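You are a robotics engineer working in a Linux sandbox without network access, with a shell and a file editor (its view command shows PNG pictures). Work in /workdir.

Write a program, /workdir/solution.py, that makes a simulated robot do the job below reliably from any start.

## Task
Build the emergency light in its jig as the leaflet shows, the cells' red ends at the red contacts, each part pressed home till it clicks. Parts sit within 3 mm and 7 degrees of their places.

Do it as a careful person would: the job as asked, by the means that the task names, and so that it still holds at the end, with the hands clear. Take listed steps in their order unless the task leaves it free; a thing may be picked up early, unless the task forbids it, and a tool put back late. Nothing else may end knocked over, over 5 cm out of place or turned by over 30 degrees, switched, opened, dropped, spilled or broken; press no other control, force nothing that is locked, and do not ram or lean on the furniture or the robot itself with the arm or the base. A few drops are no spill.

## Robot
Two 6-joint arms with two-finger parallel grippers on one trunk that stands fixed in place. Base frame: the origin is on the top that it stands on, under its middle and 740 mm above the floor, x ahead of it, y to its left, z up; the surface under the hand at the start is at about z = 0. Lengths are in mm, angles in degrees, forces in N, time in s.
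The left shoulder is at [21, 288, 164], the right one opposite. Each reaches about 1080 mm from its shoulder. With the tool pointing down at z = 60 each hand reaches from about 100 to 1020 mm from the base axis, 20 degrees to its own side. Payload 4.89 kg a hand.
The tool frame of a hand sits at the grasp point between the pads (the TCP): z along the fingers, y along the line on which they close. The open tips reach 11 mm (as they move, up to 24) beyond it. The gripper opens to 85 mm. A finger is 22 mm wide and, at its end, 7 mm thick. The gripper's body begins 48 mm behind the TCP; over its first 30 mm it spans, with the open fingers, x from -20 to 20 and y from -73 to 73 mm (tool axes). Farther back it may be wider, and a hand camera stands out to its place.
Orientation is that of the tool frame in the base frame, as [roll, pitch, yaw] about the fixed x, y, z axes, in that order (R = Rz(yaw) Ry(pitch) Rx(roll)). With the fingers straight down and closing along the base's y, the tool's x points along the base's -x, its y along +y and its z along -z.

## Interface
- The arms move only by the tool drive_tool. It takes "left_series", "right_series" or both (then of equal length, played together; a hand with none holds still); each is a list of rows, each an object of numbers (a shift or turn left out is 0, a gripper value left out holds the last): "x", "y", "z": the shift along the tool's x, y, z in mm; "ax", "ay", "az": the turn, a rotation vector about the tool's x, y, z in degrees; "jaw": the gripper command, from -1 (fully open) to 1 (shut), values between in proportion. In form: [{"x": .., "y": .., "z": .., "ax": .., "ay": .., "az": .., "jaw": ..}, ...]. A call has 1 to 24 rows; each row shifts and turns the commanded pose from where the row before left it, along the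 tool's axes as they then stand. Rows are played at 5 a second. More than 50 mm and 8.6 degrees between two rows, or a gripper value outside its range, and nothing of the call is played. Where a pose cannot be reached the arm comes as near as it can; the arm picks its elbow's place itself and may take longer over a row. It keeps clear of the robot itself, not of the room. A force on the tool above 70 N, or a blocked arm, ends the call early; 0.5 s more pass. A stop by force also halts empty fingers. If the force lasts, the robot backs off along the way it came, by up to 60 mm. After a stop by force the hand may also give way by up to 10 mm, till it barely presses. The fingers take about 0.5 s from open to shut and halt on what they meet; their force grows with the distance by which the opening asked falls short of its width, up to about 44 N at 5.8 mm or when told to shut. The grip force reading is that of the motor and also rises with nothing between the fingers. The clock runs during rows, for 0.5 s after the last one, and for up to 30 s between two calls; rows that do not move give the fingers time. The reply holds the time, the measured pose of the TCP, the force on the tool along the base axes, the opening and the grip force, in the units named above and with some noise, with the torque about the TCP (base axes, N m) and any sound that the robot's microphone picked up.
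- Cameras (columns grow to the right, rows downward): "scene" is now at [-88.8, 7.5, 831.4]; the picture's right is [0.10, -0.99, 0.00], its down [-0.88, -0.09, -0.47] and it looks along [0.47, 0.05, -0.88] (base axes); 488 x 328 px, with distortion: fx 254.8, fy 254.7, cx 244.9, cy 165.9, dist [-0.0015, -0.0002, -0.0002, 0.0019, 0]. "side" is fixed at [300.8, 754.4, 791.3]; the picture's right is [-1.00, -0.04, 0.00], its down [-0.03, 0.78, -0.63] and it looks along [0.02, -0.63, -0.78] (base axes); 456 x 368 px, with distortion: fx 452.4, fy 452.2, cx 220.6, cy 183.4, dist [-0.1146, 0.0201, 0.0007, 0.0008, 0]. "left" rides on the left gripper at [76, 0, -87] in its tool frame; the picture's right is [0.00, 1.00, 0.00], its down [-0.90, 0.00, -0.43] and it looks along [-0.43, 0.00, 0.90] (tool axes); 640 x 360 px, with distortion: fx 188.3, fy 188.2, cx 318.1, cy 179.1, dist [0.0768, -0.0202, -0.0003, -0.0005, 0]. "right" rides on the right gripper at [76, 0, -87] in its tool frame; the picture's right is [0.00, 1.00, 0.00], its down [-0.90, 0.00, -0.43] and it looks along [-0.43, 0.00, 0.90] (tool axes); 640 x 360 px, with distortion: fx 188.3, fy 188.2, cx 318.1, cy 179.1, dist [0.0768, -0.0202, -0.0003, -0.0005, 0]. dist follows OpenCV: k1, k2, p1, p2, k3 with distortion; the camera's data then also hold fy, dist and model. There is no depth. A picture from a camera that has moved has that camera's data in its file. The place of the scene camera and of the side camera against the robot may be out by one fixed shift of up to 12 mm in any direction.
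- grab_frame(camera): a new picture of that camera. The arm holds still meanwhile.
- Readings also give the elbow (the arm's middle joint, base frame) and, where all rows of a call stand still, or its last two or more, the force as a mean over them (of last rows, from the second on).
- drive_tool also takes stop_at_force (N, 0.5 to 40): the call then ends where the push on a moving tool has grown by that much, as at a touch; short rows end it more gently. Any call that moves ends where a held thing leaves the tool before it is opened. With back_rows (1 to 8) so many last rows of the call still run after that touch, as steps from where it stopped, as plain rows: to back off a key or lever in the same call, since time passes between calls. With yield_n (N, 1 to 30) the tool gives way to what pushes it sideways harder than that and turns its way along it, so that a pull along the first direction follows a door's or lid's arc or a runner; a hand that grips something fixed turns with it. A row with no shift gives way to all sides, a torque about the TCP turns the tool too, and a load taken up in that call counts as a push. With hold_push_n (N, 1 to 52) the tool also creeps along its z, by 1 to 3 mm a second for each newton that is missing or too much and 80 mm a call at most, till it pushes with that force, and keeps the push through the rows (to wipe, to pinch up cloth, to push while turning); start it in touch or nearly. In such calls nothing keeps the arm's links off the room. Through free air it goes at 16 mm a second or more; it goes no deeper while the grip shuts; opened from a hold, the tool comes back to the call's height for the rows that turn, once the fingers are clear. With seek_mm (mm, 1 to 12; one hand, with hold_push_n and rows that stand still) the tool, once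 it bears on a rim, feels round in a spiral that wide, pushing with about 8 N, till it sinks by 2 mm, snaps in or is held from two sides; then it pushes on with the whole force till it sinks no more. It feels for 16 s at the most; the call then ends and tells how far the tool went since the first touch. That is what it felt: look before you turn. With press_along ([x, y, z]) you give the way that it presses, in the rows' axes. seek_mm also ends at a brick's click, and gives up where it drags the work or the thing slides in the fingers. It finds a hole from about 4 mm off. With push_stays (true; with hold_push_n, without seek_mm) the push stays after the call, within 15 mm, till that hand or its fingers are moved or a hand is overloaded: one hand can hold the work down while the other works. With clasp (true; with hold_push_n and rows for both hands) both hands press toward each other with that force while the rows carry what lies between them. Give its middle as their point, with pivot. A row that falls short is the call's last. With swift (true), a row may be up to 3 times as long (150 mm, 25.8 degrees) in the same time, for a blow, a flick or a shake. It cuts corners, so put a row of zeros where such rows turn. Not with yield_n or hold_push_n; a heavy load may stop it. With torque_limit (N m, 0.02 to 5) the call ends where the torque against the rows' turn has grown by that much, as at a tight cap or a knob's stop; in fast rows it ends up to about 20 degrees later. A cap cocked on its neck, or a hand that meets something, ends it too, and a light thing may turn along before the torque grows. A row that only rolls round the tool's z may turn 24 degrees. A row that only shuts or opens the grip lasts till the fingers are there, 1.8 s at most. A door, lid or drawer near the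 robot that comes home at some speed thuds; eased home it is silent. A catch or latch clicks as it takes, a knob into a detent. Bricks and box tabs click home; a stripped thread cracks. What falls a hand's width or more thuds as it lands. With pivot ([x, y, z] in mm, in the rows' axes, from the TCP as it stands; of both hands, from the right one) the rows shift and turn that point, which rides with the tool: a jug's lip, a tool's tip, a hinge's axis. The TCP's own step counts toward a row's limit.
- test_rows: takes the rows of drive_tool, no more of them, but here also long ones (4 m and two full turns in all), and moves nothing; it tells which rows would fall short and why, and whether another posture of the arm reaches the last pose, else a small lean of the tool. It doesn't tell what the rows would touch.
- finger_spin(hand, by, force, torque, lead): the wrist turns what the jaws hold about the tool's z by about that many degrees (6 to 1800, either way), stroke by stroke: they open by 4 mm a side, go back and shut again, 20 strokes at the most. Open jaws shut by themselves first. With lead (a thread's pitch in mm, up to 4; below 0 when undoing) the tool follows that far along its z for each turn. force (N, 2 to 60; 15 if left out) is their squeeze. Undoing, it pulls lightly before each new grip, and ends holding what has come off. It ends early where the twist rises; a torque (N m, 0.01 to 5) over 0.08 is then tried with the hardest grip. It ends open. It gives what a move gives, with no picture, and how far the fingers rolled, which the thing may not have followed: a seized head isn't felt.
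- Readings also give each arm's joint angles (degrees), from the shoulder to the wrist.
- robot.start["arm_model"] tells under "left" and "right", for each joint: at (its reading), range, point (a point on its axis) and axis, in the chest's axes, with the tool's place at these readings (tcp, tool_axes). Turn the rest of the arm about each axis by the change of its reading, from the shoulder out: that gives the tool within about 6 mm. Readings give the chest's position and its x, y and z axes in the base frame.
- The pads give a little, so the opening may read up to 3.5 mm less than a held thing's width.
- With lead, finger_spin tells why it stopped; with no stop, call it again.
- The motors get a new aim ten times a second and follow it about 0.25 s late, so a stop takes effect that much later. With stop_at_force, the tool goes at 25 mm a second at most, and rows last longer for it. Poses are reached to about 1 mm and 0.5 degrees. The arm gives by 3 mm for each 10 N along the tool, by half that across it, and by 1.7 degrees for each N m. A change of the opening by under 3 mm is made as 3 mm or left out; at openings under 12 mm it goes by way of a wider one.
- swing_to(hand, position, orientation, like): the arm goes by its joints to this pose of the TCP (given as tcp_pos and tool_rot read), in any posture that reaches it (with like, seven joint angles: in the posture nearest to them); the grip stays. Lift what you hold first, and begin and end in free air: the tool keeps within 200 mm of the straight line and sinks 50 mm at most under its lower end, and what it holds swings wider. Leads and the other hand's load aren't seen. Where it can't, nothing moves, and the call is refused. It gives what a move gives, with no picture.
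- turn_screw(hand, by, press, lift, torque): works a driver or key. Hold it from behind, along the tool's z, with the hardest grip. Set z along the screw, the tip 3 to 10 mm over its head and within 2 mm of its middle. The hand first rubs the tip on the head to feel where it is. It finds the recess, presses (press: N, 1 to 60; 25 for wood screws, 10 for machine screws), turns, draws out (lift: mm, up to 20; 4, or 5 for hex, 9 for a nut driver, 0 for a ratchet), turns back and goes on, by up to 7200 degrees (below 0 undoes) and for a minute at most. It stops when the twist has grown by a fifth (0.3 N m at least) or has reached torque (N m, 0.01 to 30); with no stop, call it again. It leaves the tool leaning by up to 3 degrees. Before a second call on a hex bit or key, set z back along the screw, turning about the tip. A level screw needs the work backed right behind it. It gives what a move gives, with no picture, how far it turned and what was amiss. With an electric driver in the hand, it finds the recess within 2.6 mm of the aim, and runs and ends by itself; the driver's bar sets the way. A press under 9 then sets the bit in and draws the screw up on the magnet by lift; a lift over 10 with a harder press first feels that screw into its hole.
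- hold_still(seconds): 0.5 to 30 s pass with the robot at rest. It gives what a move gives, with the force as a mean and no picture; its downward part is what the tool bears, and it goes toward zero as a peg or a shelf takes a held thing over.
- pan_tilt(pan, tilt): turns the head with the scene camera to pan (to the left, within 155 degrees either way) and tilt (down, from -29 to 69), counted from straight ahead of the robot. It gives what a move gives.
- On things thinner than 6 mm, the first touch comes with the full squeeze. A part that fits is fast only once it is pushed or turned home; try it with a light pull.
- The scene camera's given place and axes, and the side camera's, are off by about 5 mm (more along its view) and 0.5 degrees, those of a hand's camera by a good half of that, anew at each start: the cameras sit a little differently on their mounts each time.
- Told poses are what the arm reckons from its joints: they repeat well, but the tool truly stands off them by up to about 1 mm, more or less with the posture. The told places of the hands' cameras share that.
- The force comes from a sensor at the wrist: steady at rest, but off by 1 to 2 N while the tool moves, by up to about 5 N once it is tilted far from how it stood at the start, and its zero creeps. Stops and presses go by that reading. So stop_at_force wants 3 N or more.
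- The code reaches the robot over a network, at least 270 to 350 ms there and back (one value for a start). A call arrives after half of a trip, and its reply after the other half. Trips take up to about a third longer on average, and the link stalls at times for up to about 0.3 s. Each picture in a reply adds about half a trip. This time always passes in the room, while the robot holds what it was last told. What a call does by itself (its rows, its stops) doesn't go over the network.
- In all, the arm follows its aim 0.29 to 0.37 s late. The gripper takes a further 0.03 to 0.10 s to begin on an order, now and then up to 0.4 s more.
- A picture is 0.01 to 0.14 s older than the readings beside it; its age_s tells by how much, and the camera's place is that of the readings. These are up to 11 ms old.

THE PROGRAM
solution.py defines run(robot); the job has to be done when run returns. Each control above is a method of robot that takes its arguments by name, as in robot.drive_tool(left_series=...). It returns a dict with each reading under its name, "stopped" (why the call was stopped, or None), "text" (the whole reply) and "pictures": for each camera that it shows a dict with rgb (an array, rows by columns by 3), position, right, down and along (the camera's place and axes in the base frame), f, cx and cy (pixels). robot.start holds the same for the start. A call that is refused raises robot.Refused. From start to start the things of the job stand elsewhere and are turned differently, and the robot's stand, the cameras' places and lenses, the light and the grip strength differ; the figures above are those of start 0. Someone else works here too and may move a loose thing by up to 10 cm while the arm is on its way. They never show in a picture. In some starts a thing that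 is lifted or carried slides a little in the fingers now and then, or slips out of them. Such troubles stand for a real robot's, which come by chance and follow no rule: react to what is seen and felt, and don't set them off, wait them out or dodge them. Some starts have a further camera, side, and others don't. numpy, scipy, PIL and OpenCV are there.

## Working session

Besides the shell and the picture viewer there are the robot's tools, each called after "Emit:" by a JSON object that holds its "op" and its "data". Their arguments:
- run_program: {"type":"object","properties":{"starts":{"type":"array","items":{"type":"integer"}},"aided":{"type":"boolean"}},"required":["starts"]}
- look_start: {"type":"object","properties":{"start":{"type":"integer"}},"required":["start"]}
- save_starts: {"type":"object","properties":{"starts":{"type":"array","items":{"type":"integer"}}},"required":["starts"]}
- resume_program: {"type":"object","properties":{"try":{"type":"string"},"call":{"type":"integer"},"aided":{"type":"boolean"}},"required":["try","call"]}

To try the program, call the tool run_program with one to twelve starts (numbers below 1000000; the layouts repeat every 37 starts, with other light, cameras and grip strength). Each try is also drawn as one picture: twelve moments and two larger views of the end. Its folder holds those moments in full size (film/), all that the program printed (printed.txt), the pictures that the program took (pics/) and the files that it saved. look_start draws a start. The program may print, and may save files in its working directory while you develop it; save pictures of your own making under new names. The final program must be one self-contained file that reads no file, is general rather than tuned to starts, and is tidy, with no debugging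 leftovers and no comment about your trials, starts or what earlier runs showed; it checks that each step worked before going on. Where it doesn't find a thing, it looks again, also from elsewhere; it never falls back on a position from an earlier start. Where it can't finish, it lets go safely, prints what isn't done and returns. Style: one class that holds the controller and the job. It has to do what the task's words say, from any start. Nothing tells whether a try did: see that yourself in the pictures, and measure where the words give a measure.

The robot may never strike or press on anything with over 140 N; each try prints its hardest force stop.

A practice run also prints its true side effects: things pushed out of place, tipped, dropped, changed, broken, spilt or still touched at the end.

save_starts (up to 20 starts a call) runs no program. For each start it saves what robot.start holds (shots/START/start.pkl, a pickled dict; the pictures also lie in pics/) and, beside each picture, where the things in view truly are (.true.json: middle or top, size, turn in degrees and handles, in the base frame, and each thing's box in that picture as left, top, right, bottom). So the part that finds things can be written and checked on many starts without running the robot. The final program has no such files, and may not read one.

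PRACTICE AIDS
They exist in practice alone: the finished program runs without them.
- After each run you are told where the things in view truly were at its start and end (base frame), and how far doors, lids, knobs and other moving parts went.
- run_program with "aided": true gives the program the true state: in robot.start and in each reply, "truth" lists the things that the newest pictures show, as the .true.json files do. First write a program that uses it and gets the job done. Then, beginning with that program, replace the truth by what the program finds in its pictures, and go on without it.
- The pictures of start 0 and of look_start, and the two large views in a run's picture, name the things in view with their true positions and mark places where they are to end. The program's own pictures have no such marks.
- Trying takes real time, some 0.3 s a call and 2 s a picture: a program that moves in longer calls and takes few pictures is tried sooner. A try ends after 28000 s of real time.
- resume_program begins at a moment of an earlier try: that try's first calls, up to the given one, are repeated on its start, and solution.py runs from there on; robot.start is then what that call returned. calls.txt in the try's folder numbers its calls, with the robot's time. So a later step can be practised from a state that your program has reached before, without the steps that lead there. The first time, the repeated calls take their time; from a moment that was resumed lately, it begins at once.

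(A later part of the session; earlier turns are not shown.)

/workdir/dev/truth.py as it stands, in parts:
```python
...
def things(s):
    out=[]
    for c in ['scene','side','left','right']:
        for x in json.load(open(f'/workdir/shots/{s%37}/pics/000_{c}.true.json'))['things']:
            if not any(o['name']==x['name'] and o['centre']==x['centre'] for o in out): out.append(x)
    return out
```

```bash
cd /workdir/dev && cat src/c_motion.py
```

```text
class Job:
    """The controller of the two arms and their cameras, and the assembly that it carries out."""

    class Setback(Exception):
        """A step went wrong in a way that a new look and a new attempt may put right."""

    def __init__(self, robot):
        self.robot = robot
        self.reading = robot.start
        chest = np.array(robot.start['chest position'])
        self.base = {hand: chest + robot.start['arm_model'][hand]['point'][0] for hand in HANDS}
        self.things = []
        self.housing = self.leaflet = None
        self.walls = []
        self.load = None
        self.clicked = False
        self.failed = set()

    # ---- The arms ----

    def tcp(self, hand):
        return pose(*self.reading[hand + '_tcp_pos'], *self.reading[hand + '_tool_rot'][::-1])

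    def width(self, hand):
        return self.reading[hand + '_gripper_width']

    def posture(self, hand, T):
        """Heading of the arm, radius of the wrist, height of the TCP and the three wrist angles."""
        wrist = T[:3, 3] - FLANGE * T[:3, 2] - self.base[hand]
        radius = np.sqrt(max(wrist[0] ** 2 + wrist[1] ** 2 - OFFSET ** 2, 1.))
        heading = np.degrees(np.arctan2(wrist[1], wrist[0]) - np.arctan2(SIDE[hand] * OFFSET, radius))
        angles = Rotation.from_matrix((pose(yaw=-heading) @ T @ DOWN)[:3, :3]).as_euler('YXZ', degrees=True)
        return np.r_[(heading + 180) % 360 - 180, radius, T[2, 3], angles]

    def links(self, hand, postures):
        """For each posture: the tool pose, spheres round the arm's links and whether the joints allow it."""
        S = np.atleast_2d(postures)
        heading, pitch = np.radians(S[:, 0]), np.radians(S[:, 3])
        out = np.c_[np.cos(heading), np.sin(heading), 0 * heading]
        across = SIDE[hand] * np.cross(UP, out)
        turn = Rotation.from_rotvec(np.outer(heading, UP)) * Rotation.from_euler('YXZ', S[:, 3:], degrees=True)
        T = np.tile(np.eye(4), (len(S), 1, 1))
        T[:, :3, :3] = turn.as_matrix() @ DOWN[:3, :3]
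        shoulder, along = self.base[hand] + 0 * out, T[:, :3, 2]
        height = S[:, 2] - FLANGE * along[:, 2] - shoulder[:, 2]
        a, b = S[:, 1] - WRIST * np.cos(pitch), height + WRIST * np.sin(pitch)
        span = np.hypot(a, b)
        rise = np.arctan2(b, a) + np.arccos(np.clip((UPPER_ARM ** 2 + span ** 2 - FOREARM ** 2) / (2 * UPPER_ARM * span), -1, 1))
        elbow = shoulder + UPPER_ARM * (out * np.cos(rise)[:, None] + np.outer(np.sin(rise), UP))
        wrist = shoulder + out * a[:, None] + np.outer(b, UP)
        centre = shoulder + out * S[:, 1:2] + np.outer(height, UP) + OFFSET * across
        T[:, :3, 3] = centre + FLANGE * along
        slope = np.degrees(np.arctan2(b - UPPER_ARM * np.sin(rise), a - UPPER_ARM * np.cos(rise)))
        bend = (90 - slope) % 360 - S[:, 3]
        allowed = ((abs(S[:, 0]) < 166) & (S[:, 1] > 60) & (span > 135) & (span < 795) & (rise < np.pi)
                   & (bend > -62) & (bend < 268) & (abs(S[:, 4]) < 72) & (abs(S[:, 5]) < 170))
        spheres = [(shoulder + UP * z, r) for z, r in ((-150, 76), (-110, 68), (-70, 62), (-25, 62), (20, 62))]
        spheres += [(shoulder + across * d, 62) for d in (55, 105, 155)]
        spheres += [(shoulder + (elbow - shoulder) * t + across * 138, 53) for t in np.linspace(.12, .9, 8)]
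        spheres += [(elbow + across * d, 58) for d in (20, 80, 145)]
        spheres += [(elbow + (wrist - elbow) * t + across * 7, 41) for t in np.linspace(.12, .92, 9)]
        spheres += [(wrist + across * d, 43) for d in (-12, 35, 85, 134)] + [((wrist + across * OFFSET + centre) / 2, 43)]
        spheres += [(centre + along * d, 43) for d in (-20, 20, 60, 95, 130, 158)]
        return T, np.stack([np.c_[p, np.full(len(S), r)] for p, r in spheres], 1), allowed

    def obstacles(self, without=(), housing=True):
        """Everything that stands on the bench or round it, as boxes: inverse poses and half sizes."""
        boxes = [(thing.pose, KINDS[thing.name].size) for thing in self.things if not any(thing is t for t in without)]
        if self.housing is not None:
            boxes += [(self.housing @ T, size) for T, size in JIG_BOXES + HOUSING_BOXES * housing]
        if self.leaflet is not None:
            boxes += [(self.leaflet @ T, np.add(size, 16)) for T, size in LEAFLET_BOXES]
        boxes += self.walls + [(pose(z=-100), (4000, 4000, 200))]
        return inv([T for T, _ in boxes]), np.array([size for _, size in boxes]) / 2

    @staticmethod
    def box_gaps(spheres, boxes):
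        frames, halves = boxes
        local = np.einsum('bij,...j->...bi', frames[:, :3, :3], spheres[..., :3]) + frames[:, :3, 3]
        beyond = abs(local) - halves
        return norm(np.maximum(beyond, 0), axis=-1) + np.minimum(beyond.max(-1), 0) - spheres[..., 3:]

    def clearance(self, hand, postures, width, boxes, load=None, other=None):
        """For each posture, the room left over the safe distance: to the things, and to the robot itself."""
        def gap(a, b):
            return (norm(a[:, :, None, :3] - b[:, None, :, :3], axis=3) - a[:, :, None, 3] - b[:, None, :, 3]).min((1, 2))

        def carried(local):
            centres = np.einsum('nij,mj->nmi', T[:, :3, :3], local[:, :3]) + T[:, None, :3, 3]
            return np.concatenate([centres, np.tile(local[:, 3:], (len(T), 1, 1))], 2)

        T, arm, allowed = self.links(hand, postures)
        idle = self.links(OTHER[hand], self.posture(OTHER[hand], self.tcp(OTHER[hand]) if other is None else other))
        idle = np.concatenate([idle[1], [[(*idle[0][0, :3, 3], 45)]]], 1)
        tool = carried(hand_spheres(width))
        moving = np.concatenate([arm[:, 5:], tool], 1)
        room = np.minimum(self.box_gaps(tool, boxes).min((1, 2)), self.box_gaps(arm[:, 5:], boxes).min((1, 2)) - 10)
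        body = np.min([gap(moving[:, 23:], arm[:, :16]) - 16, gap(moving[:, 32:], arm[:, 19:28]), gap(moving, idle) - 22,
                       gap(moving, MAST[None]) * 4], axis=0)
        if load is not None:
            cargo = carried(load)
            room = np.minimum(room, self.box_gaps(cargo, boxes).min((1, 2)))
            body = np.min([body, 4 * gap(cargo, arm[:, :16]) + 20, 4 * gap(cargo, idle) + 20, 4 * gap(cargo, MAST[None]) + 20], axis=0)
        return np.where(allowed, room, -1e3), body

    def sweep(self, hand, a, b, step=45., turn=8.):
        """Postures from a to b, spaced so that each pair of them makes one row."""
        T = self.links(hand, np.linspace(a, b, 13))[0]
        length = 12 * norm(np.diff(T[:, :3, 3], axis=0), axis=1).max()
        angle = 12 * np.degrees(Rotation.from_matrix(T[:-1, :3, :3].transpose(0, 2, 1) @ T[1:, :3, :3]).magnitude().max())
        return np.linspace(a, b, 1 + int(np.ceil(max(length / step, angle / turn, 1))))

    def routes(self, hand, start, goal, width, load=None, without=(), other=None):
        """Free ways between two tool poses, lowest first, each as the postures at its corners."""
        boxes = self.obstacles(without)
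        a, b = self.posture(hand, start), self.posture(hand, goal)
        room, body = self.clearance(hand, [a, b], width, boxes, load, other)
        if room[1] < -1 or body[1] < -1:
            return

        def free(u, v, need_room, need_body):
            gaps = self.clearance(hand, self.sweep(hand, u, v, 14., 5.), width, boxes, load, other)
            return gaps[0].min() >= need_room and gaps[1].min() >= need_body

        def lifted(i, height):
            end = (a, b)[i]
            for out, aside in ((0, 0), (110, 0), (0, -12), (60, -24)):
                corner = end + [aside * SIDE[hand], out, max(0., height - end[2]), 0, 0, 0]
                if free(corner, corner, 10, min(body[i], 20) - 4) and free(end, corner, min(room[i], 1) - 1.5, min(body[i], 20) - 4):
                    return corner

        for height in min(a[2], b[2]) + np.array([0, 18, 36, 60, 100, 160, 240, 330]):
            u, v = lifted(0, height), lifted(1, height)
            if u is None or v is None or height > 520:
                continue
            need_body = min(24, self.clearance(hand, [u, v], width, boxes, load, other)[1].min() - 4)
            top, middle = max(u[2], v[2]), (u + v) / 2
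            for vias in ([], [np.r_[middle[0], 430, middle[2:]]], [np.r_[u[:3], v[3:]]], [np.r_[v[:3], u[3:]]],
                         [np.r_[u[0], 430, u[2:]], np.r_[v[0], 430, v[2:]]],
                         [np.r_[20 * SIDE[hand], 430, top, 0, 0, end[5]] for end in (u, v)]):
                corners = [u, *vias, v]
                if all(free(p, q, 9, need_body) for p, q in zip(corners, corners[1:])):
                    yield [a, *corners, b]
                    break

    @staticmethod
    def rows(poses):
        steps = [inv(a) @ b for a, b in zip(poses, poses[1:])]
        values = [np.r_[s[:3, 3], Rotation.from_matrix(s[:3, :3]).as_rotvec(degrees=True)] for s in steps]
        return [dict(zip(('x', 'y', 'z', 'ax', 'ay', 'az'), map(float, v))) for v in values]

    @staticmethod
    def line(a, b, step):
        move, spin = b[:3, 3] - a[:3, 3], Rotation.from_matrix(a[:3, :3].T @ b[:3, :3]).as_rotvec()
        count = int(np.ceil(max(norm(move) / step, np.degrees(norm(spin)) / 7, 1)))
        poses = [shifted(a, move * i / count) for i in range(count + 1)]
        for i, T in enumerate(poses):
            T[:3, :3] = a[:3, :3] @ Rotation.from_rotvec(spin * i / count).as_matrix()
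        return poses

    def drive(self, hand, rows, **options):
        """Plays the rows and tells whether they ran to their end."""
        for i in range(0, len(rows), 24):
            self.reading = self.robot.drive_tool(**{hand + '_series': rows[i:i + 24]}, **options)
            self.clicked |= any('heard' in line and 'snap' in line for line in self.reading['text'].splitlines())
            if self.reading['stopped'] or 'out of reach' in self.reading['text']:
                return False
        return True

    def move(self, hand, T, step=20., **options):
        return self.drive(hand, self.rows(self.line(self.tcp(hand), T, step)) + [STILL], **options)

    def grip(self, hand, width):
        self.drive(hand, [{'jaw': float(np.clip(1 - width / 42.5, -1, 1))}])
        return self.width(hand)

    def in_reach(self, hand, poses):
        poses = [poses[i] for i in np.unique(np.linspace(0, len(poses) - 1, 25).round().astype(int))]
        try:
            return 'fall short' not in self.robot.test_rows(**{hand + '_series': self.rows(poses)})['text']
        except self.robot.Refused:
            return False

    def travel(self, hand, goal, opening=None, then=()):
        """Takes the hand through free air to a pose, if it can get there and on to the poses in `then`."""
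        width = max(self.width(hand), opening or 0)
        load = self.load.spheres if self.load and self.load.hand == hand else None
        without = [self.load.thing] if self.load else []
        for corners in itertools.islice(self.routes(hand, self.tcp(hand), goal, width, load, without), 3):
            legs = [self.links(hand, self.sweep(hand, a, b))[0] for a, b in zip(corners, corners[1:]) if abs(a - b).max() > .3]
            if not self.in_reach(hand, [self.tcp(hand), *(T for leg in legs for T in leg[1:]), goal, *then]):
                continue
            rows = [row for leg in legs for row in self.rows(leg) + [STILL]] or [STILL]
            if opening is not None:
                rows[0] = dict(rows[0], jaw=float(1 - opening / 42.5))
            if not self.drive(hand, rows):
                raise self.Setback(f'the {hand} hand was stopped on its way')
            return True
        return False

    def park(self, hand):
        if norm(self.tcp(hand)[:3, 3] - PARK[hand][:3, 3]) > 15 and not self.travel(hand, PARK[hand]):
            raise self.Setback(f'the {hand} hand finds no way clear of the bench')
```

```bash
cd /workdir/dev && cat src/e_plan.py stub.py offline.py cam.py truth.py
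```

```text
    # ---- Choosing grasps ----

    @staticmethod
    def cargo_spheres(kind, grip):
        """Small spheres over the underside and the edges of a held part, in the tool frame."""
        axes = [np.linspace(2 - s / 2, s / 2 - 2, int(min(s / 14 + 2, 14))) for s in kind.size[:2]]
        points = np.array(list(itertools.product(*axes, (2 - kind.size[2] / 2, kind.size[2] / 2 - 2))))
        return np.c_[apply(inv(grip), points), np.full(len(points), 2.)]

    @staticmethod
    def standoff(T):
        """The pose from which the camera sees what the fingers will take at T."""
        return shifted(T @ pose(z=-34), UP * 8)

    def strain(self, hand, T, opening, boxes):
        """How awkward it is to bring the fingers to T and lift them again; None if they cannot."""
        poses = [T, self.line(T, self.standoff(T), 22.)[1], self.standoff(T), shifted(T, UP * 12), shifted(T, UP * 30)]
        postures = np.array([self.posture(hand, P) for P in poses])
        if not self.links(hand, postures)[2].all():
            return None
        room, body = self.clearance(hand, postures, opening, boxes, other=PARK[OTHER[hand]])
        if room.min() < 0 or body.min() < 0:
            return None
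        radius, roll = postures[0, 1], abs(postures[0, 5])
        return 4 * max(0., 26 - body.min()) + abs(radius - 420) / 15 + max(0., 240 - radius) + roll / 25 + max(0., roll - 155)

    def take_cost(self, hand, T, width, boxes):
        """The strain of a grasp at T and the widest opening that has room there, or None."""
        for spare, penalty in ((12, 0), (7, 12)):
            cost = self.strain(hand, T, width + spare, boxes)
            if cost is not None:
                return cost + penalty, width + spare

    def beside(self, thing):
        """The obstacles to a grasp of this thing: all but itself and the rest that a cell may lie on."""
        under = [t for t in self.things if t.name == 'rest' and thing.name == 'cell' and thing.pose[2, 3] > 10]
        return self.obstacles([thing, *under])

    def seatings(self, name, seat):
        """For each hand and each of the two fitting grasps, the easiest way to hold a part in its seat."""
        kind, ways = KINDS[name], {}
        boxes = self.obstacles([t for t in self.things if t.seated], housing=False)
        for hand, flip, turn in itertools.product(HANDS, (0, 180), (0, 180)[:len(kind.turns)]):
            target = seat @ pose(yaw=turn)
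            cost = self.strain(hand, self.housing @ target @ pose(yaw=flip) @ kind.grip, kind.width + 8, boxes)
            if cost is not None and cost < ways.get((hand, flip), (np.inf,))[0]:
                ways[hand, flip] = cost, target
        return ways

    def fittings(self, name, at, boxes, seatings):
        """Plans that take a part from the pose `at` straight into its seat, easiest first."""
        kind, plans = KINDS[name], []
        for (hand, flip), (cost, target) in seatings.items():
            grip = pose(yaw=flip) @ kind.grip
            for turn in (t for t in kind.turns if t < 180):
                T = at @ pose(yaw=turn) @ grip
                take = self.take_cost(hand, T, kind.width, boxes) if T[2, 2] < -.4 else None
                if take:
                    plans.append(Record(hand=hand, turn=turn, grip=grip, width=kind.width, opening=take[1], target=target,
                                        final=True, cost=cost + take[0], key=(hand, flip, turn)))
        return sorted(plans, key=lambda plan: plan.cost)

    def holds(self, thing):
        """Grasps that can lift a thing from where it lies, easiest first."""
        kind, boxes, holds = KINDS[thing.name], self.beside(thing), []
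        middle, size = apply(thing.pose, kind.handle[0]), kind.handle[1]
        axes = thing.pose[:3, :3].T
        bottom = middle[2] - size[np.argmax(abs(axes[:, 2]))] / 2
        level = [i for i in range(3) if abs(axes[i, 2]) < .3]
        for i, j in itertools.permutations(level, 2):
            spins = kind.turns if len(kind.turns) > 2 and 2 not in level else (0, 180)
            slides = [s for s in (0, 40, -40, 80, -80, 115, -115) if s == 0 or abs(s) < size[j] / 2 - 20]
            if size[i] > (45 if thing.name == 'cell' else 60) or (len(spins) > 2 and i > j):
                continue
            for hand, spin, slide, tilt in itertools.product(HANDS, spins, slides, (0, 20, -20, 38, -38, 55)):
                yaw, lean = np.degrees(np.arctan2(axes[i, 1], axes[i, 0])) - 90 + spin, 11 * np.sin(np.radians(tilt))
                tips = np.r_[(middle + axes[j] * slide)[:2], bottom + 1.8 + abs(lean)] + pose(yaw=yaw)[:3, 0] * -lean
                T = grasp(tips, yaw, size[i], tilt)
                take = self.take_cost(hand, T, size[i], boxes)
                if take:
                    holds.append(Record(hand=hand, turn=0, grip=inv(thing.pose) @ T, width=size[i], opening=take[1], final=False,
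                                        cost=take[0] + abs(tilt) / 3 + abs(slide) / 4, key=(hand, i, spin, slide, tilt)))
        return sorted(holds, key=lambda hold: hold.cost)

    def free_spots(self, thing):
        """Clear places on the bench to put a thing down, the handiest first."""
        spots = np.array([(x, y, 6, 0) for x in range(170, 600, 30) for y in range(-450, 481, 30)], float)
        frames, halves = self.obstacles([thing])
        room = self.box_gaps(spots, (frames[:-1], halves[:-1])).min(1)
        size = np.sort(KINDS[thing.name].size)
        cost = (norm(spots[:, :2] - thing.pose[:2, 3], axis=1) + norm(spots[:, :2] - self.housing[:2, 3], axis=1)
                - 5 * np.minimum(room, 75))
        return [spots[i, :2] for i in np.argsort(cost) if room[i] > size[1] / 2 + 22
                and all(norm(spots[i, :2] - self.base[hand][:2]) > 250 for hand in HANDS)]

    def transfers(self, thing, seatings):
        """Plans that put a part down in the clear, turned so that a fitting grasp is easy."""
        kind, boxes, holds = KINDS[thing.name], self.obstacles([thing]), self.holds(thing)
        outline = self.cargo_spheres(kind, np.eye(4))
        for spot in self.free_spots(thing)[:120:2] if holds else ():
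            plans = []
            for yaw in range(0, 360, 30):
                target = pose(*spot, 0, yaw) @ kind.rests[0]
                if self.box_gaps(np.c_[apply(target, outline[:, :3]), outline[:, 3]], (boxes[0][:-1], boxes[1][:-1])).min() < 15:
                    continue
                onward = self.fittings(thing.name, target, boxes, seatings)[:1]
                easy = onward and onward[0].cost < 36 and onward[0].opening > kind.width + 8
                for hold in [hold for hold in holds if hold.key not in thing.failed][:8] if easy else ():
                    cost = self.strain(hold.hand, target @ hold.grip, hold.opening, boxes)
                    if cost is not None and cost < 50:
                        cost += hold.cost + onward[0].cost + 10 * (hold.hand != onward[0].hand)
                        plans.append(Record(**{**vars(hold), 'target': target, 'cost': cost}))
            yield from sorted(plans, key=lambda plan: plan.cost)

    def plans(self, thing, seat):
        """The ways to get a part on toward its seat that have not failed yet, in the order of preference."""
        seatings = self.seatings(thing.name, seat)
        direct = self.fittings(thing.name, thing.pose, self.beside(thing), seatings)
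        easy, hard = [p for p in direct if p.cost < 60], [p for p in direct if p.cost >= 60]
        for plan in itertools.chain(easy, self.transfers(thing, seatings), hard):
            if plan.key not in thing.failed:
                yield plan

def from_truth(t):
    n = t['name']; c = t['centre']; yaw = t['yaw']
    for key, name in [('grommet', 'grommet'), ('board', 'board'), ('red fuse', 'fuse'), ('terminal', 'terminal'), ('green cell', 'cell'), ('strip', 'strip'), ('cap', 'cap'), ('dome', 'dome'), ('cover', 'cover'), ('rest', 'rest'), ('stand', 'stand'), ('housing', 'housing'), ('leaflet', 'leaflet')]:
        if key in n: break
    else: return None, None
    if name in ('housing', 'leaflet'): return name, pose(c[0], c[1], 0, yaw + 90)
    if name == 'grommet' and t['tilt'] > 45: return name, pose(c[0], c[1], c[2], yaw + 90) @ pose(roll=90)
    if name == 'fuse' and t['tilt'] > 45: return name, pose(c[0], c[1], c[2], yaw + 270) @ pose(roll=90)
    z = c[2] if abs(c[2] - KINDS[name].size[2] / 2) > 1 else KINDS[name].size[2] / 2
    return name, pose(c[0], c[1], z, yaw + 90, -t['tilt'] if name == 'cell' else 0)
def wall_boxes(back, right): return [(pose(back + 100), (200, 4000, 4000)), (pose(0, right - 100), (4000, 200, 4000))]
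import sys,pickle,time
exec(''.join(open(f'src/{n}.py').read() for n in ['a_head','b_kinds','c_motion','e_plan'])+'\n\n'+open('stub.py').read())
from truth import things
def world(s,rng):
    st=pickle.load(open(f'../shots/{s}/start.pkl','rb')); j=Job(Record(start=st))
    for h in HANDS: st[h+'_tcp_pos']=PARK[h][:3,3]; st[h+'_tool_rot']=[180,0,180]
    for t in things(s):
        n,T=from_truth(t)
        if n=='housing': j.housing=T
        elif n=='leaflet': j.leaflet=T
        else: j.things.append(Record(name=n,pose=T,seated=False,failed=set()))
    if j.housing is None:
        st_=[t for t in j.things if t.name=='stand']
        j.housing=pose(st_[0].pose[0,3]+5,st_[0].pose[1,3]-330) if st_ else pose(300,70)
    if not any(t.name=='stand' for t in j.things): j.things.append(Record(name='stand',pose=j.housing@pose(-5,330,6),seated=False))
    j.walls=wall_boxes(j.housing[0,3]+390,j.housing[1,3]-600)
    return j
if __name__=='__main__':
  for s in map(int,sys.argv[1:]):
    j=world(s,None); out=[]; t0=time.time()
    for name,seat in STEPS:
        c=[t for t in j.things if t.name==name and not t.seated]
        if not c: out.append(name+':-'); continue
        th=min(c,key=lambda t:norm(t.pose[:3,3]-apply(j.housing,seat))); txt=name[:4]+':'
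        for k in range(3):
            for n,p in enumerate(j.plans(th,pose(*seat))):
                T=th.pose@pose(yaw=p.turn)@p.grip; G=(j.housing@p.target if p.final else p.target)@p.grip
                r1=next(j.routes(p.hand,PARK[p.hand],j.standoff(T),p.opening),None)
                r2=next(j.routes(p.hand,shifted(T,UP*25),shifted(G,UP*(38 if name=='cover' and p.final else 25)),p.width,j.cargo_spheres(KINDS[name],p.grip),[th]),None)
                if r1 and r2: break
                txt+='x' if not r1 else 'y'
                if not r1: th.failed.add(p.key)
                if n>15: p=None; break
            else: p=None
            if p is None: txt+='FAIL'+str(np.round(th.pose[:2,3])); break
            txt+=f'{p.hand[0]}{p.cost:.0f}'+('' if p.final else f'(t{p.key[4]})>')
            if p.final: break
            th.pose=p.target
        th.pose=j.housing@pose(*seat); th.seated=True; out.append(txt)
    print(s,' '.join(out),f'{time.time()-t0:.0f}s',flush=True)
import numpy as np, cv2, pickle
def K(p): return np.array([[p['f'],0,p['cx']],[0,p.get('fy',p['f']),p['cy']],[0,0,1.]])
def axes(p):
    A=np.array([p['right'],p['down'],p['along']],float); u,_,v=np.linalg.svd(A); return u@v
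def proj(p,P):
    P=np.asarray(P,float); q=(P-p['position'])@axes(p).T; x=q[...,0]/q[...,2]; y=q[...,1]/q[...,2]
    k1,k2,p1,p2,k3=p['dist']; r=x*x+y*y; g=1+k1*r+k2*r*r+k3*r**3
    return np.stack([p['cx']+p['f']*(x*g+2*p1*x*y+p2*(r+2*x*x)), p['cy']+p['fy']*(y*g+p1*(r+2*y*y)+2*p2*x*y)],-1)
def ray(p,uv):
    uv=np.asarray(uv,float).reshape(-1,1,2)
    n=cv2.undistortPointsIter(uv,K(p),np.array(p['dist']),None,None,(3,50,1e-8)).reshape(-1,2)
    d=np.c_[n,np.ones(len(n))]@axes(p); return d/np.linalg.norm(d,axis=1)[:,None]
def on_z(p,uv,z):
    d=ray(p,uv); return p['position']+d*((z-p['position'][2])/d[:,2])[:,None]
def ortho(p,c,z,half,res=0.2,yaw=0):
    # rows: +x up ; columns: -y to the right (as the robot sees it)
    a=np.arange(-half[0],half[0],res)+res/2; b=np.arange(-half[1],half[1],res)+res/2
    U,V=np.meshgrid(-a,-b,indexing='ij'); cs,sn=np.cos(np.radians(yaw)),np.sin(np.radians(yaw))
    P=np.stack([c[0]+cs*U-sn*V,c[1]+sn*U+cs*V,np.full_like(U,z)],-1); m=proj(p,P).astype(np.float32)
    return cv2.remap(p['rgb'],m[...,0],m[...,1],cv2.INTER_CUBIC)
def load(n): return pickle.load(open(n,'rb'))[0]
def zoom(p,P,half=40,k=6,g=1.5):
    u,v=proj(p,P); M=np.array([[k,0,-k*(u-half)],[0,k,-k*(v-half)]],float)
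    return np.clip(cv2.warpAffine(p['rgb'],M,(2*half*k,2*half*k),flags=cv2.INTER_CUBIC)*float(g),0,255).astype(np.uint8)
def save(n,im): cv2.imwrite(n,np.ascontiguousarray(im[...,::-1]))
def sheet(ims,n):
    ims=list(ims); 
    while len(ims)%n: ims.append(np.zeros_like(ims[0]))
    return np.vstack([np.hstack(ims[i:i+n]) for i in range(0,len(ims),n)])
import json,numpy as np
def things(s):
    out=[]
    for c in ['scene','side','left','right']:
        for x in json.load(open(f'/workdir/shots/{s%37}/pics/000_{c}.true.json'))['things']:
            if not any(o['name']==x['name'] and o['centre']==x['centre'] for o in out): out.append(x)
    return out
```

```bash
cd /workdir/dev && cat m0.py t0.py; python3 -c "
from truth import things
for t in things(0): print(t)
"
```

```text
import itertools
from types import SimpleNamespace as Record

import cv2
import numpy as np
from scipy.spatial.transform import Rotation

HANDS = ('left', 'right')
SIDE = {'left': -1, 'right': 1}
UPPER_ARM, FOREARM, OFFSET, WRIST, FLANGE = 425., 392., 134., 100., 242.
UP = np.array([0., 0., 1.])


def pose(x=0., y=0., z=0., yaw=0., pitch=0., roll=0.):
    T = np.eye(4)
    T[:3, :3] = Rotation.from_euler('xyz', [roll, pitch, yaw], degrees=True).as_matrix()
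    T[:3, 3] = x, y, z
    return T


def apply(T, points):
    return np.asarray(points) @ T[:3, :3].T + T[:3, 3]


def shifted(T, by):
    T = T.copy()
    T[:3, 3] += by
    return T


inv = np.linalg.inv
DOWN = pose(pitch=180)


def tip_reach(width):
    return 24 - 57.15 * (1 - np.sqrt(1 - (width / 114.3 - .087) ** 2))


def jaw(width):
    return float(np.clip(1 - width / 42.5, -1, 1))


def hand_spheres(width):
    """Spheres (x, y, z, radius) in the tool frame that cover fingers, linkage and camera."""
    tip, half = tip_reach(width), width / 2
    finger = [(x, half + 3.5, tip - z, 3.5) for x in (-7.5, -3.75, 0, 3.75, 7.5) for z in (3.5, 8)]
    finger += [(x, half + 6.5, tip - z, 6.5) for x in (-5, 0, 5) for z in (14, 23, 32)]
    finger += [(x, half + y, tip - 46, 12) for x in (-8, 8) for y in (9, 21)]
    finger += [(0, half / 2 + 42, -42, 15), (0, 52 + half / 5, -62, 16), (0, half / 2 + 12, -50, 20)]
    finger = np.array(finger)
    return np.vstack([finger, finger * [1, -1, 1, 1], [(82, 0, -99, 25), (55, 0, -100, 15)]])


class Job:
    def __init__(self, robot):
        self.robot = robot
        self.reading = robot.start
        chest = np.array(robot.start['chest position'])
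        self.base = {h: chest + robot.start['arm_model'][h]['point'][0] for h in HANDS}
        self.boxes = []
        self.held = {h: None for h in HANDS}
        self.heard = ''

    def tcp(self, hand):
        return pose(*self.reading[hand + '_tcp_pos'], *self.reading[hand + '_tool_rot'][::-1])

    def width(self, hand):
        return self.reading[hand + '_gripper_width']

    def posture(self, hand, T):
        """Heading, wrist radius, TCP height and the three wrist angles of a tool pose."""
        w = T[:3, 3] - FLANGE * T[:3, 2] - self.base[hand]
        radius = np.sqrt(max(w[0] ** 2 + w[1] ** 2 - OFFSET ** 2, 1.))
        heading = np.degrees(np.arctan2(w[1], w[0]) - np.arctan2(SIDE[hand] * OFFSET, radius))
        heading = (heading + 180) % 360 - 180
        wrist = Rotation.from_matrix((pose(yaw=-heading) @ T @ DOWN)[:3, :3]).as_euler('YXZ', degrees=True)
        return np.r_[heading, radius, T[2, 3], wrist]

    def links(self, hand, postures):
        """Tool poses, spheres of the arm's links, and whether the joints allow the postures."""
        S = np.atleast_2d(postures)
        heading, pitch = np.radians(S[:, 0]), np.radians(S[:, 3])
        out = np.c_[np.cos(heading), np.sin(heading), 0 * heading]
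        across = SIDE[hand] * np.cross(UP, out)
        R = (Rotation.from_rotvec(np.outer(heading, UP)) * Rotation.from_euler('YXZ', S[:, 3:], degrees=True)).as_matrix() @ DOWN[:3, :3]
        base, along = self.base[hand], R[:, :, 2]
        height = S[:, 2] - FLANGE * along[:, 2] - base[2]
        a, b = S[:, 1] - WRIST * np.cos(pitch), height + WRIST * np.sin(pitch)
        span = np.hypot(a, b)
        rise = np.arctan2(b, a) + np.arccos(np.clip((UPPER_ARM ** 2 + span ** 2 - FOREARM ** 2) / (2 * UPPER_ARM * span), -1, 1))
        elbow = base + UPPER_ARM * (out * np.cos(rise)[:, None] + np.outer(np.sin(rise), UP))
        wrist = base + out * a[:, None] + np.outer(b, UP)
        centre = base + out * S[:, 1:2] + np.outer(height, UP) + OFFSET * across
        T = np.tile(np.eye(4), (len(S), 1, 1))
        T[:, :3, :3], T[:, :3, 3] = R, centre + FLANGE * along
        fore = np.degrees(np.arctan2((wrist - elbow)[:, 2], a - UPPER_ARM * np.cos(rise)))
        bend = (90 - fore) % 360 - S[:, 3]
        allowed = ((abs(S[:, 0]) < 166) & (S[:, 1] > 60) & (span > 135) & (span < 795) & (rise < np.radians(180))
                   & (bend > -62) & (bend < 268) & (abs(S[:, 4]) < 72) & (abs(S[:, 5]) < 171))
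        foot = base + 0 * out
        parts = [(foot + UP * z, r) for z, r in ((-150, 76), (-110, 68), (-70, 62), (-25, 62), (20, 62))]
        parts += [(foot + across * d, 62) for d in (55, 105, 155)]
        parts += [(foot + (elbow - foot) * t + across * 138, 53) for t in np.linspace(.12, .9, 8)]
        parts += [(elbow + across * d, 58) for d in (20, 80, 145)]
        parts += [(elbow + (wrist - elbow) * t + across * 7, 41) for t in np.linspace(.12, .92, 9)]
        parts += [(wrist + across * d, 43) for d in (-12, 35, 85, 134)]
        parts += [((wrist + across * OFFSET + centre) / 2, 43)]
        parts += [(centre + along * d, r) for d, r in ((-20, 43), (20, 43), (60, 43), (95, 42), (130, 42), (160, 40))]
        return T, np.stack([p for p, _ in parts], 1), np.array([r for _, r in parts], float), allowed

    def rows(self, poses):
        rows = []
        for a, b in zip(poses, poses[1:]):
            step = inv(a) @ b
            values = np.r_[step[:3, 3], Rotation.from_matrix(step[:3, :3]).as_rotvec(degrees=True)]
            rows.append(dict(zip(('x', 'y', 'z', 'ax', 'ay', 'az'), map(float, values))))
        return rows

    def sweep(self, hand, a, b, step=45., turn=8.):
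        """Postures from a to b, spaced so that each pair makes one row."""
        T = self.links(hand, np.linspace(a, b, 13))[0]
        length = 12 * np.linalg.norm(np.diff(T[:, :3, 3], axis=0), axis=1).max()
        angle = 12 * np.degrees(Rotation.from_matrix(T[:-1, :3, :3].transpose(0, 2, 1) @ T[1:, :3, :3]).magnitude().max())
        return np.linspace(a, b, 1 + int(np.ceil(max(length / step, angle / turn, 1))))

    def drive(self, hand, rows, **options):
        for i in range(0, len(rows), 24):
            self.reading = self.robot.drive_tool(**{hand + '_series': rows[i:i + 24]}, **options)
            self.heard += ' '.join(line for line in self.reading['text'].splitlines() if 'heard' in line)
            if self.reading['stopped']:
                return False
        return True

    def line(self, a, b, step, turn=8.):
        spin = Rotation.from_matrix(a[:3, :3].T @ b[:3, :3]).as_rotvec()
        move = b[:3, 3] - a[:3, 3]
        count = int(np.ceil(max(np.linalg.norm(move) / step, np.degrees(np.linalg.norm(spin)) / turn, 1)))
        poses = [shifted(a, move * t) for t in np.linspace(0, 1, count + 1)]
        for T, t in zip(poses, np.linspace(0, 1, count + 1)):
            T[:3, :3] = a[:3, :3] @ Rotation.from_rotvec(spin * t).as_matrix()
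        return poses

    def move(self, hand, T, step=20., rest=1, **options):
        return self.drive(hand, self.rows(self.line(self.tcp(hand), T, step)) + [{'x': 0.}] * rest, **options)

    def grip(self, hand, width):
        self.drive(hand, [{'jaw': jaw(width)}])
        return self.width(hand)

import pickle
class T0(Job):
    H = pose(350, 20, 0)
    def log(s, tag, h):
        r = s.reading
        extra = [l for l in r['text'].split('\n') if not l.startswith(('left_', 'right_', 'chest', 'head', 'clock', 'left joints', 'right joints', 'hardest'))]
        print(tag, r[h + '_tcp_pos'], r[h + '_tool_rot'], 'F', r[h + '_force'], 'w', r[h + '_gripper_width'], 't', r['clock'], *[e[:110] for e in extra])
    def go(s, h, T, z=110, w=None):
        a, b = s.posture(h, s.tcp(h)), s.posture(h, T); Z = max(z, a[2], b[2])
        a1, b1 = a.copy(), b.copy(); a1[2] = b1[2] = Z; rows = []
        for u, v in ((a, a1), (a1, b1), (b1, b)):
            if abs(u - v).max() > .5: rows += s.rows(s.links(h, s.sweep(h, u, v))[0]) + [{'x': 0.}]
        if w is not None: rows[0]['jaw'] = jaw(w)
        s.drive(h, rows)
        if np.linalg.norm(s.tcp(h)[:3, 3] - T[:3, 3]) > 4: s.log('SHORT', h)
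    def grab(s, h, name):
        r = s.robot.grab_frame(camera=h)
        pickle.dump((r['pictures'][h], r.get('truth'), {k: s.tcp(k) for k in HANDS}, {k: s.width(k) for k in HANDS}), open(name + '.pkl', 'wb')); return r['truth']
    def fresh(s, h, name, c):
        s.go(h, pose(c[0], c[1], 130) @ DOWN); tr = s.robot.grab_frame(camera=h)['truth']
        t = min((t for t in tr if name in t['name']), key=lambda t: np.linalg.norm(np.array(t['centre'][:2]) - c[:2]))
        print('truth', t['name'], t['centre'], t['yaw'], t['tilt']); return np.array(t['centre']), t['yaw']
    def show(s, tr, name, c):
        t = min((t for t in tr if name in t['name']), key=lambda t: np.linalg.norm(np.array(t['centre'][:2]) - c[:2]))
        print('   now', t['name'], t['centre'], t['yaw'], t['tilt'], t['foot_top_z'])
    def pick(s, h, T, w, name=None):
        s.go(h, T @ pose(z=-35) if name else shifted(T, UP * 30), w=w)
        if name: s.grab(h, name + '_pre')
        s.move(h, T @ pose(z=-4)); s.move(h, T); s.log('at', h); s.grip(h, 0); s.log('grip', h); s.move(h, shifted(T, UP * 40))
    def put(s, h, T, w):
        s.go(h, shifted(T, UP * 20)); s.move(h, shifted(T, UP * .7), step=8); s.grip(h, w); s.move(h, shifted(T, UP * 40))
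    def press(s, h, T, depths=(5, 9, 13, 16)):
        s.go(h, shifted(T, UP * 14), w=0, z=90); s.move(h, shifted(T, UP * 9)); s.move(h, shifted(T, -UP * 3), step=2, stop_at_force=4.); s.log('touch', h)
        d0 = 0; s.heard = ''
        for d in depths:
            s.drive(h, [dict(z=(d - d0) / 2)] * 2 + [dict(x=0.)] * 2); d0 = d; s.log(f'  press {d}', h)
            if 'snap' in s.heard: break
        s.drive(h, [dict(z=-20)] * 2 + [dict(x=0.)]); s.log('up', h)

def run(robot):
    s = T0(robot); H = s.H
    print(robot.start['left_elbow'], s.links('left', s.posture('left', s.tcp('left')))[1][0, 18])
    s.go('right', pose(400, -300, 400) @ DOWN); s.go('left', pose(400, 330, 330) @ DOWN); h = 'left'
    def upright(kind, c, top, width, tipz, seat, tilt, name, off=0.):
        # stage with the top toward -y*sign, then pick tilted
        sign = 1 if seat[1] > 0 else -1
        G = pose(0, 4.2, tipz) @ pose(roll=-tilt) @ pose(yaw=-90) @ DOWN @ pose(z=-tip_reach(width))
        lying = pose(*c[:2], 6, yaw=top + 90) @ pose(roll=90)
        print(name, 'tool', np.round((lying @ G)[:3], 2).tolist())
        s.pick(h, lying @ G, width + 10, name); s.grab(h, name + '_hand')
        T = H @ pose(*seat, yaw=0 if sign > 0 else 180) @ pose(y=off) @ G
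        s.go(h, shifted(T, UP * 26), z=90); s.move(h, shifted(T, UP * 22)); s.log('hover', h); s.show(s.grab(h, name + '_hover'), kind, T[:3, 3])
        print('   target', np.round(T[:3, 3], 1))
        s.move(h, shifted(T, UP * 1), step=2.5, stop_at_force=4.); s.log('touch', h); s.show(s.grab(h, name + '_in'), kind, T[:3, 3])
        s.grip(h, width + 7); s.move(h, s.tcp(h) @ pose(z=-35)); s.show(s.grab(h, name + '_left'), kind, T[:3, 3])
    def stage(kind, c, turn, width, top, spot):
        c, yaw = s.fresh(h, kind, np.array(c))
        T = pose(c[0], c[1], 1.5 + tip_reach(width), yaw + turn) @ DOWN
        s.pick(h, T, width + 10); print('   w', s.width(h))
        return c, yaw, T
    for i, (c0, Y, off) in enumerate([([311, 424], 158.75, 0), ([162, 176], -158.75, 1.5)]):
        c, yaw = s.fresh(h, 'grommet', np.array(c0) + [0, 0] if i == 0 else np.array([200, 150]))
        k = [k for k in (0, 180, 90, -90) if abs(s.posture(h, pose(c[0], c[1], 25, yaw + k) @ DOWN)[5]) < 120][0]
        s.pick(h, pose(c[0], c[1], 25.5, yaw + k) @ DOWN, 30)
        s.put(h, pose(430, 400, 25.5, 20 + k) @ DOWN, 30)
        c, yaw = s.fresh(h, 'grommet', np.array([430, 400]))
        upright('grommet', c, yaw, 20, 1.5, (0, Y, 15), 33, f'g{i}', off)
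        s.press(h, H @ pose(0, Y, 24.5 + 24) @ DOWN); s.show(s.grab(h, f'g{i}_done'), 'grommet', np.array([350, 20 + Y]))
    for n in range(2):
        c, yaw = s.fresh(h, 'fuse', np.array([389, 221]))
        s.pick(h, pose(c[0], c[1] + 3, 25.5, yaw + 90) @ DOWN, 32)
        if s.width(h) > 10: break
    s.put(h, pose(430, 400, 25.5, -70) @ DOWN, 32)
    c, yaw = s.fresh(h, 'fuse', np.array([430, 400]))
    upright('fuse', c, yaw + 180, 26, 2, (0, 72, 15), 33, 'f')
    s.press(h, H @ pose(0, 72, 26 + 24) @ DOWN); s.show(s.grab(h, 'f_done'), 'fuse', np.array([350, 92]))
    c, yaw = s.fresh(h, 'strip', np.array([248, 4]))
    s.pick(h, pose(c[0], c[1], 1.5 + tip_reach(46), yaw) @ DOWN, 58)
    T = H @ pose(0, 0, 31 + 1.5 + tip_reach(46), -90) @ DOWN
    s.go(h, shifted(T, UP * 20)); s.move(h, shifted(T, UP * 14)); s.move(h, shifted(T, -UP * 3), step=2.5, stop_at_force=4.); s.log('touch', h)
    s.grip(h, 56); s.move(h, shifted(T, UP * 50)); s.show(s.grab(h, 's_left'), 'strip', c)
    for Y in (118, -118, 30):
        s.press(h, H @ pose(0, Y, 33.5 + 24) @ DOWN); s.show(s.grab(h, f's_{Y}'), 'strip', c)
    s.go(h, pose(400, 330, 200) @ DOWN)
{'name': 'white led strip', 'centre': [248.0, 4.0, 5.0], 'size': [290.0, 46.0, 9.0], 'yaw': -93.0, 'tilt': 0, 'foot_top_z': [0.0, 9.0], 'box': [215, 177, 300, 203]}
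{'name': 'green cell', 'centre': [472.0, -248.0, 13.0], 'size': [14.0, 50.0, 14.0], 'yaw': -100.0, 'tilt': 8, 'foot_top_z': [5.0, 21.0], 'box': [326, 136, 331, 148]}
{'name': 'green cell', 'centre': [464.0, -289.0, 13.0], 'size': [14.0, 50.0, 14.0], 'yaw': -100.0, 'tilt': 7, 'foot_top_z': [5.0, 21.0], 'box': [337, 138, 343, 150]}
{'name': 'green cell', 'centre': [319.0, -304.0, 7.0], 'size': [14.0, 50.0, 14.0], 'yaw': 51.0, 'tilt': 0, 'foot_top_z': [0.0, 14.0], 'box': [341, 174, 353, 186]}
{'name': 'charger board', 'centre': [547.0, 290.0, 9.0], 'size': [50.0, 44.0, 19.0], 'yaw': -92.0, 'tilt': 0, 'foot_top_z': [0.0, 19.0], 'box': [187, 111, 201, 121]}
{'name': 'red fuse', 'centre': [389.0, 218.0, 6.0], 'size': [12.0, 26.0, 22.0], 'yaw': -172.0, 'tilt': 90, 'foot_top_z': [0.0, 12.0], 'box': [200, 146, 207, 152]}
{'name': 'terminal block', 'centre': [368.0, 287.0, 9.0], 'size': [16.0, 40.0, 18.0], 'yaw': -162.0, 'tilt': 0, 'foot_top_z': [0.0, 18.0], 'box': [179, 149, 190, 156]}
{'name': 'cable grommet', 'centre': [311.0, 424.0, 6.0], 'size': [12.0, 20.0, 19.0], 'yaw': -163.0, 'tilt': 90, 'foot_top_z': [0.0, 12.0], 'box': [141, 159, 148, 166]}
{'name': 'cable grommet', 'centre': [162.0, 176.0, 6.0], 'size': [12.0, 20.0, 19.0], 'yaw': -149.0, 'tilt': 90, 'foot_top_z': [0.0, 12.0], 'box': [200, 204, 207, 213]}
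{'name': 'opal dome', 'centre': [383.0, -272.0, 7.0], 'size': [30.0, 30.0, 14.0], 'yaw': -133.0, 'tilt': 0, 'foot_top_z': [0.0, 14.0], 'box': [331, 159, 340, 168]}
{'name': 'opal dome', 'centre': [244.0, -364.0, 7.0], 'size': [30.0, 30.0, 14.0], 'yaw': -70.0, 'tilt': 0, 'foot_top_z': [0.0, 14.0], 'box': [361, 197, 372, 205]}
{'name': 'pilot cap', 'centre': [176.0, -90.0, 7.0], 'size': [13.0, 13.0, 13.0], 'yaw': 53.0, 'tilt': 0, 'foot_top_z': [0.0, 13.0]}
{'name': 'clear cover', 'centre': [489.0, 53.0, 17.0], 'size': [320.0, 74.0, 34.0], 'yaw': -90.0, 'tilt': 0, 'foot_top_z': [0.0, 35.0], 'box': [208, 118, 292, 143]}
{'name': 'emergency light leaflet', 'centre': [641.0, 8.0, 133.0], 'size': [420.0, 193.0, 265.0], 'yaw': -90.0, 'tilt': 0, 'foot_top_z': [0.0, 265.0], 'box': [210, 35, 334, 127]}
{'name': 'cell rest', 'centre': [464.0, -289.0, 6.0], 'size': [124.0, 40.0, 12.0], 'yaw': -100.0, 'tilt': 0, 'foot_top_z': [0.0, 12.0], 'box': [322, 137, 357, 154]}
{'name': 'emergency light housing', 'centre': [350.0, 20.0, 21.0], 'size': [320.0, 74.0, 41.0], 'yaw': -90.0, 'tilt': 0, 'foot_top_z': [0.0, 41.0], 'box': [210, 149, 301, 177]}
```

View /workdir/start0/pics/000_scene.png

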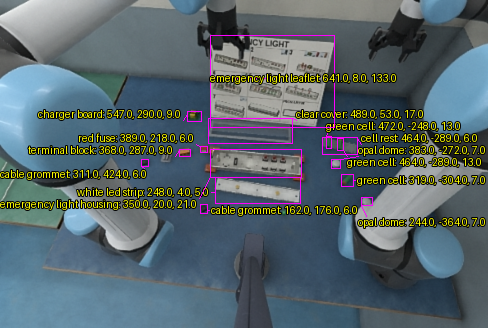

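```bash
cd /workdir && cat > solution.py <<'E'
import time
def run(robot):
    t=time.time()
    for i in range(3):
        robot.drive_tool(left_series=[{'z':-3.}]*12+[{'z':2.}]*12)
    t1=time.time()
    r=robot.grab_frame(camera='left')
    print(round(t%10000), round(t1-t,1), round(time.time()-t1,1))
E
```

```text
(no output)
```

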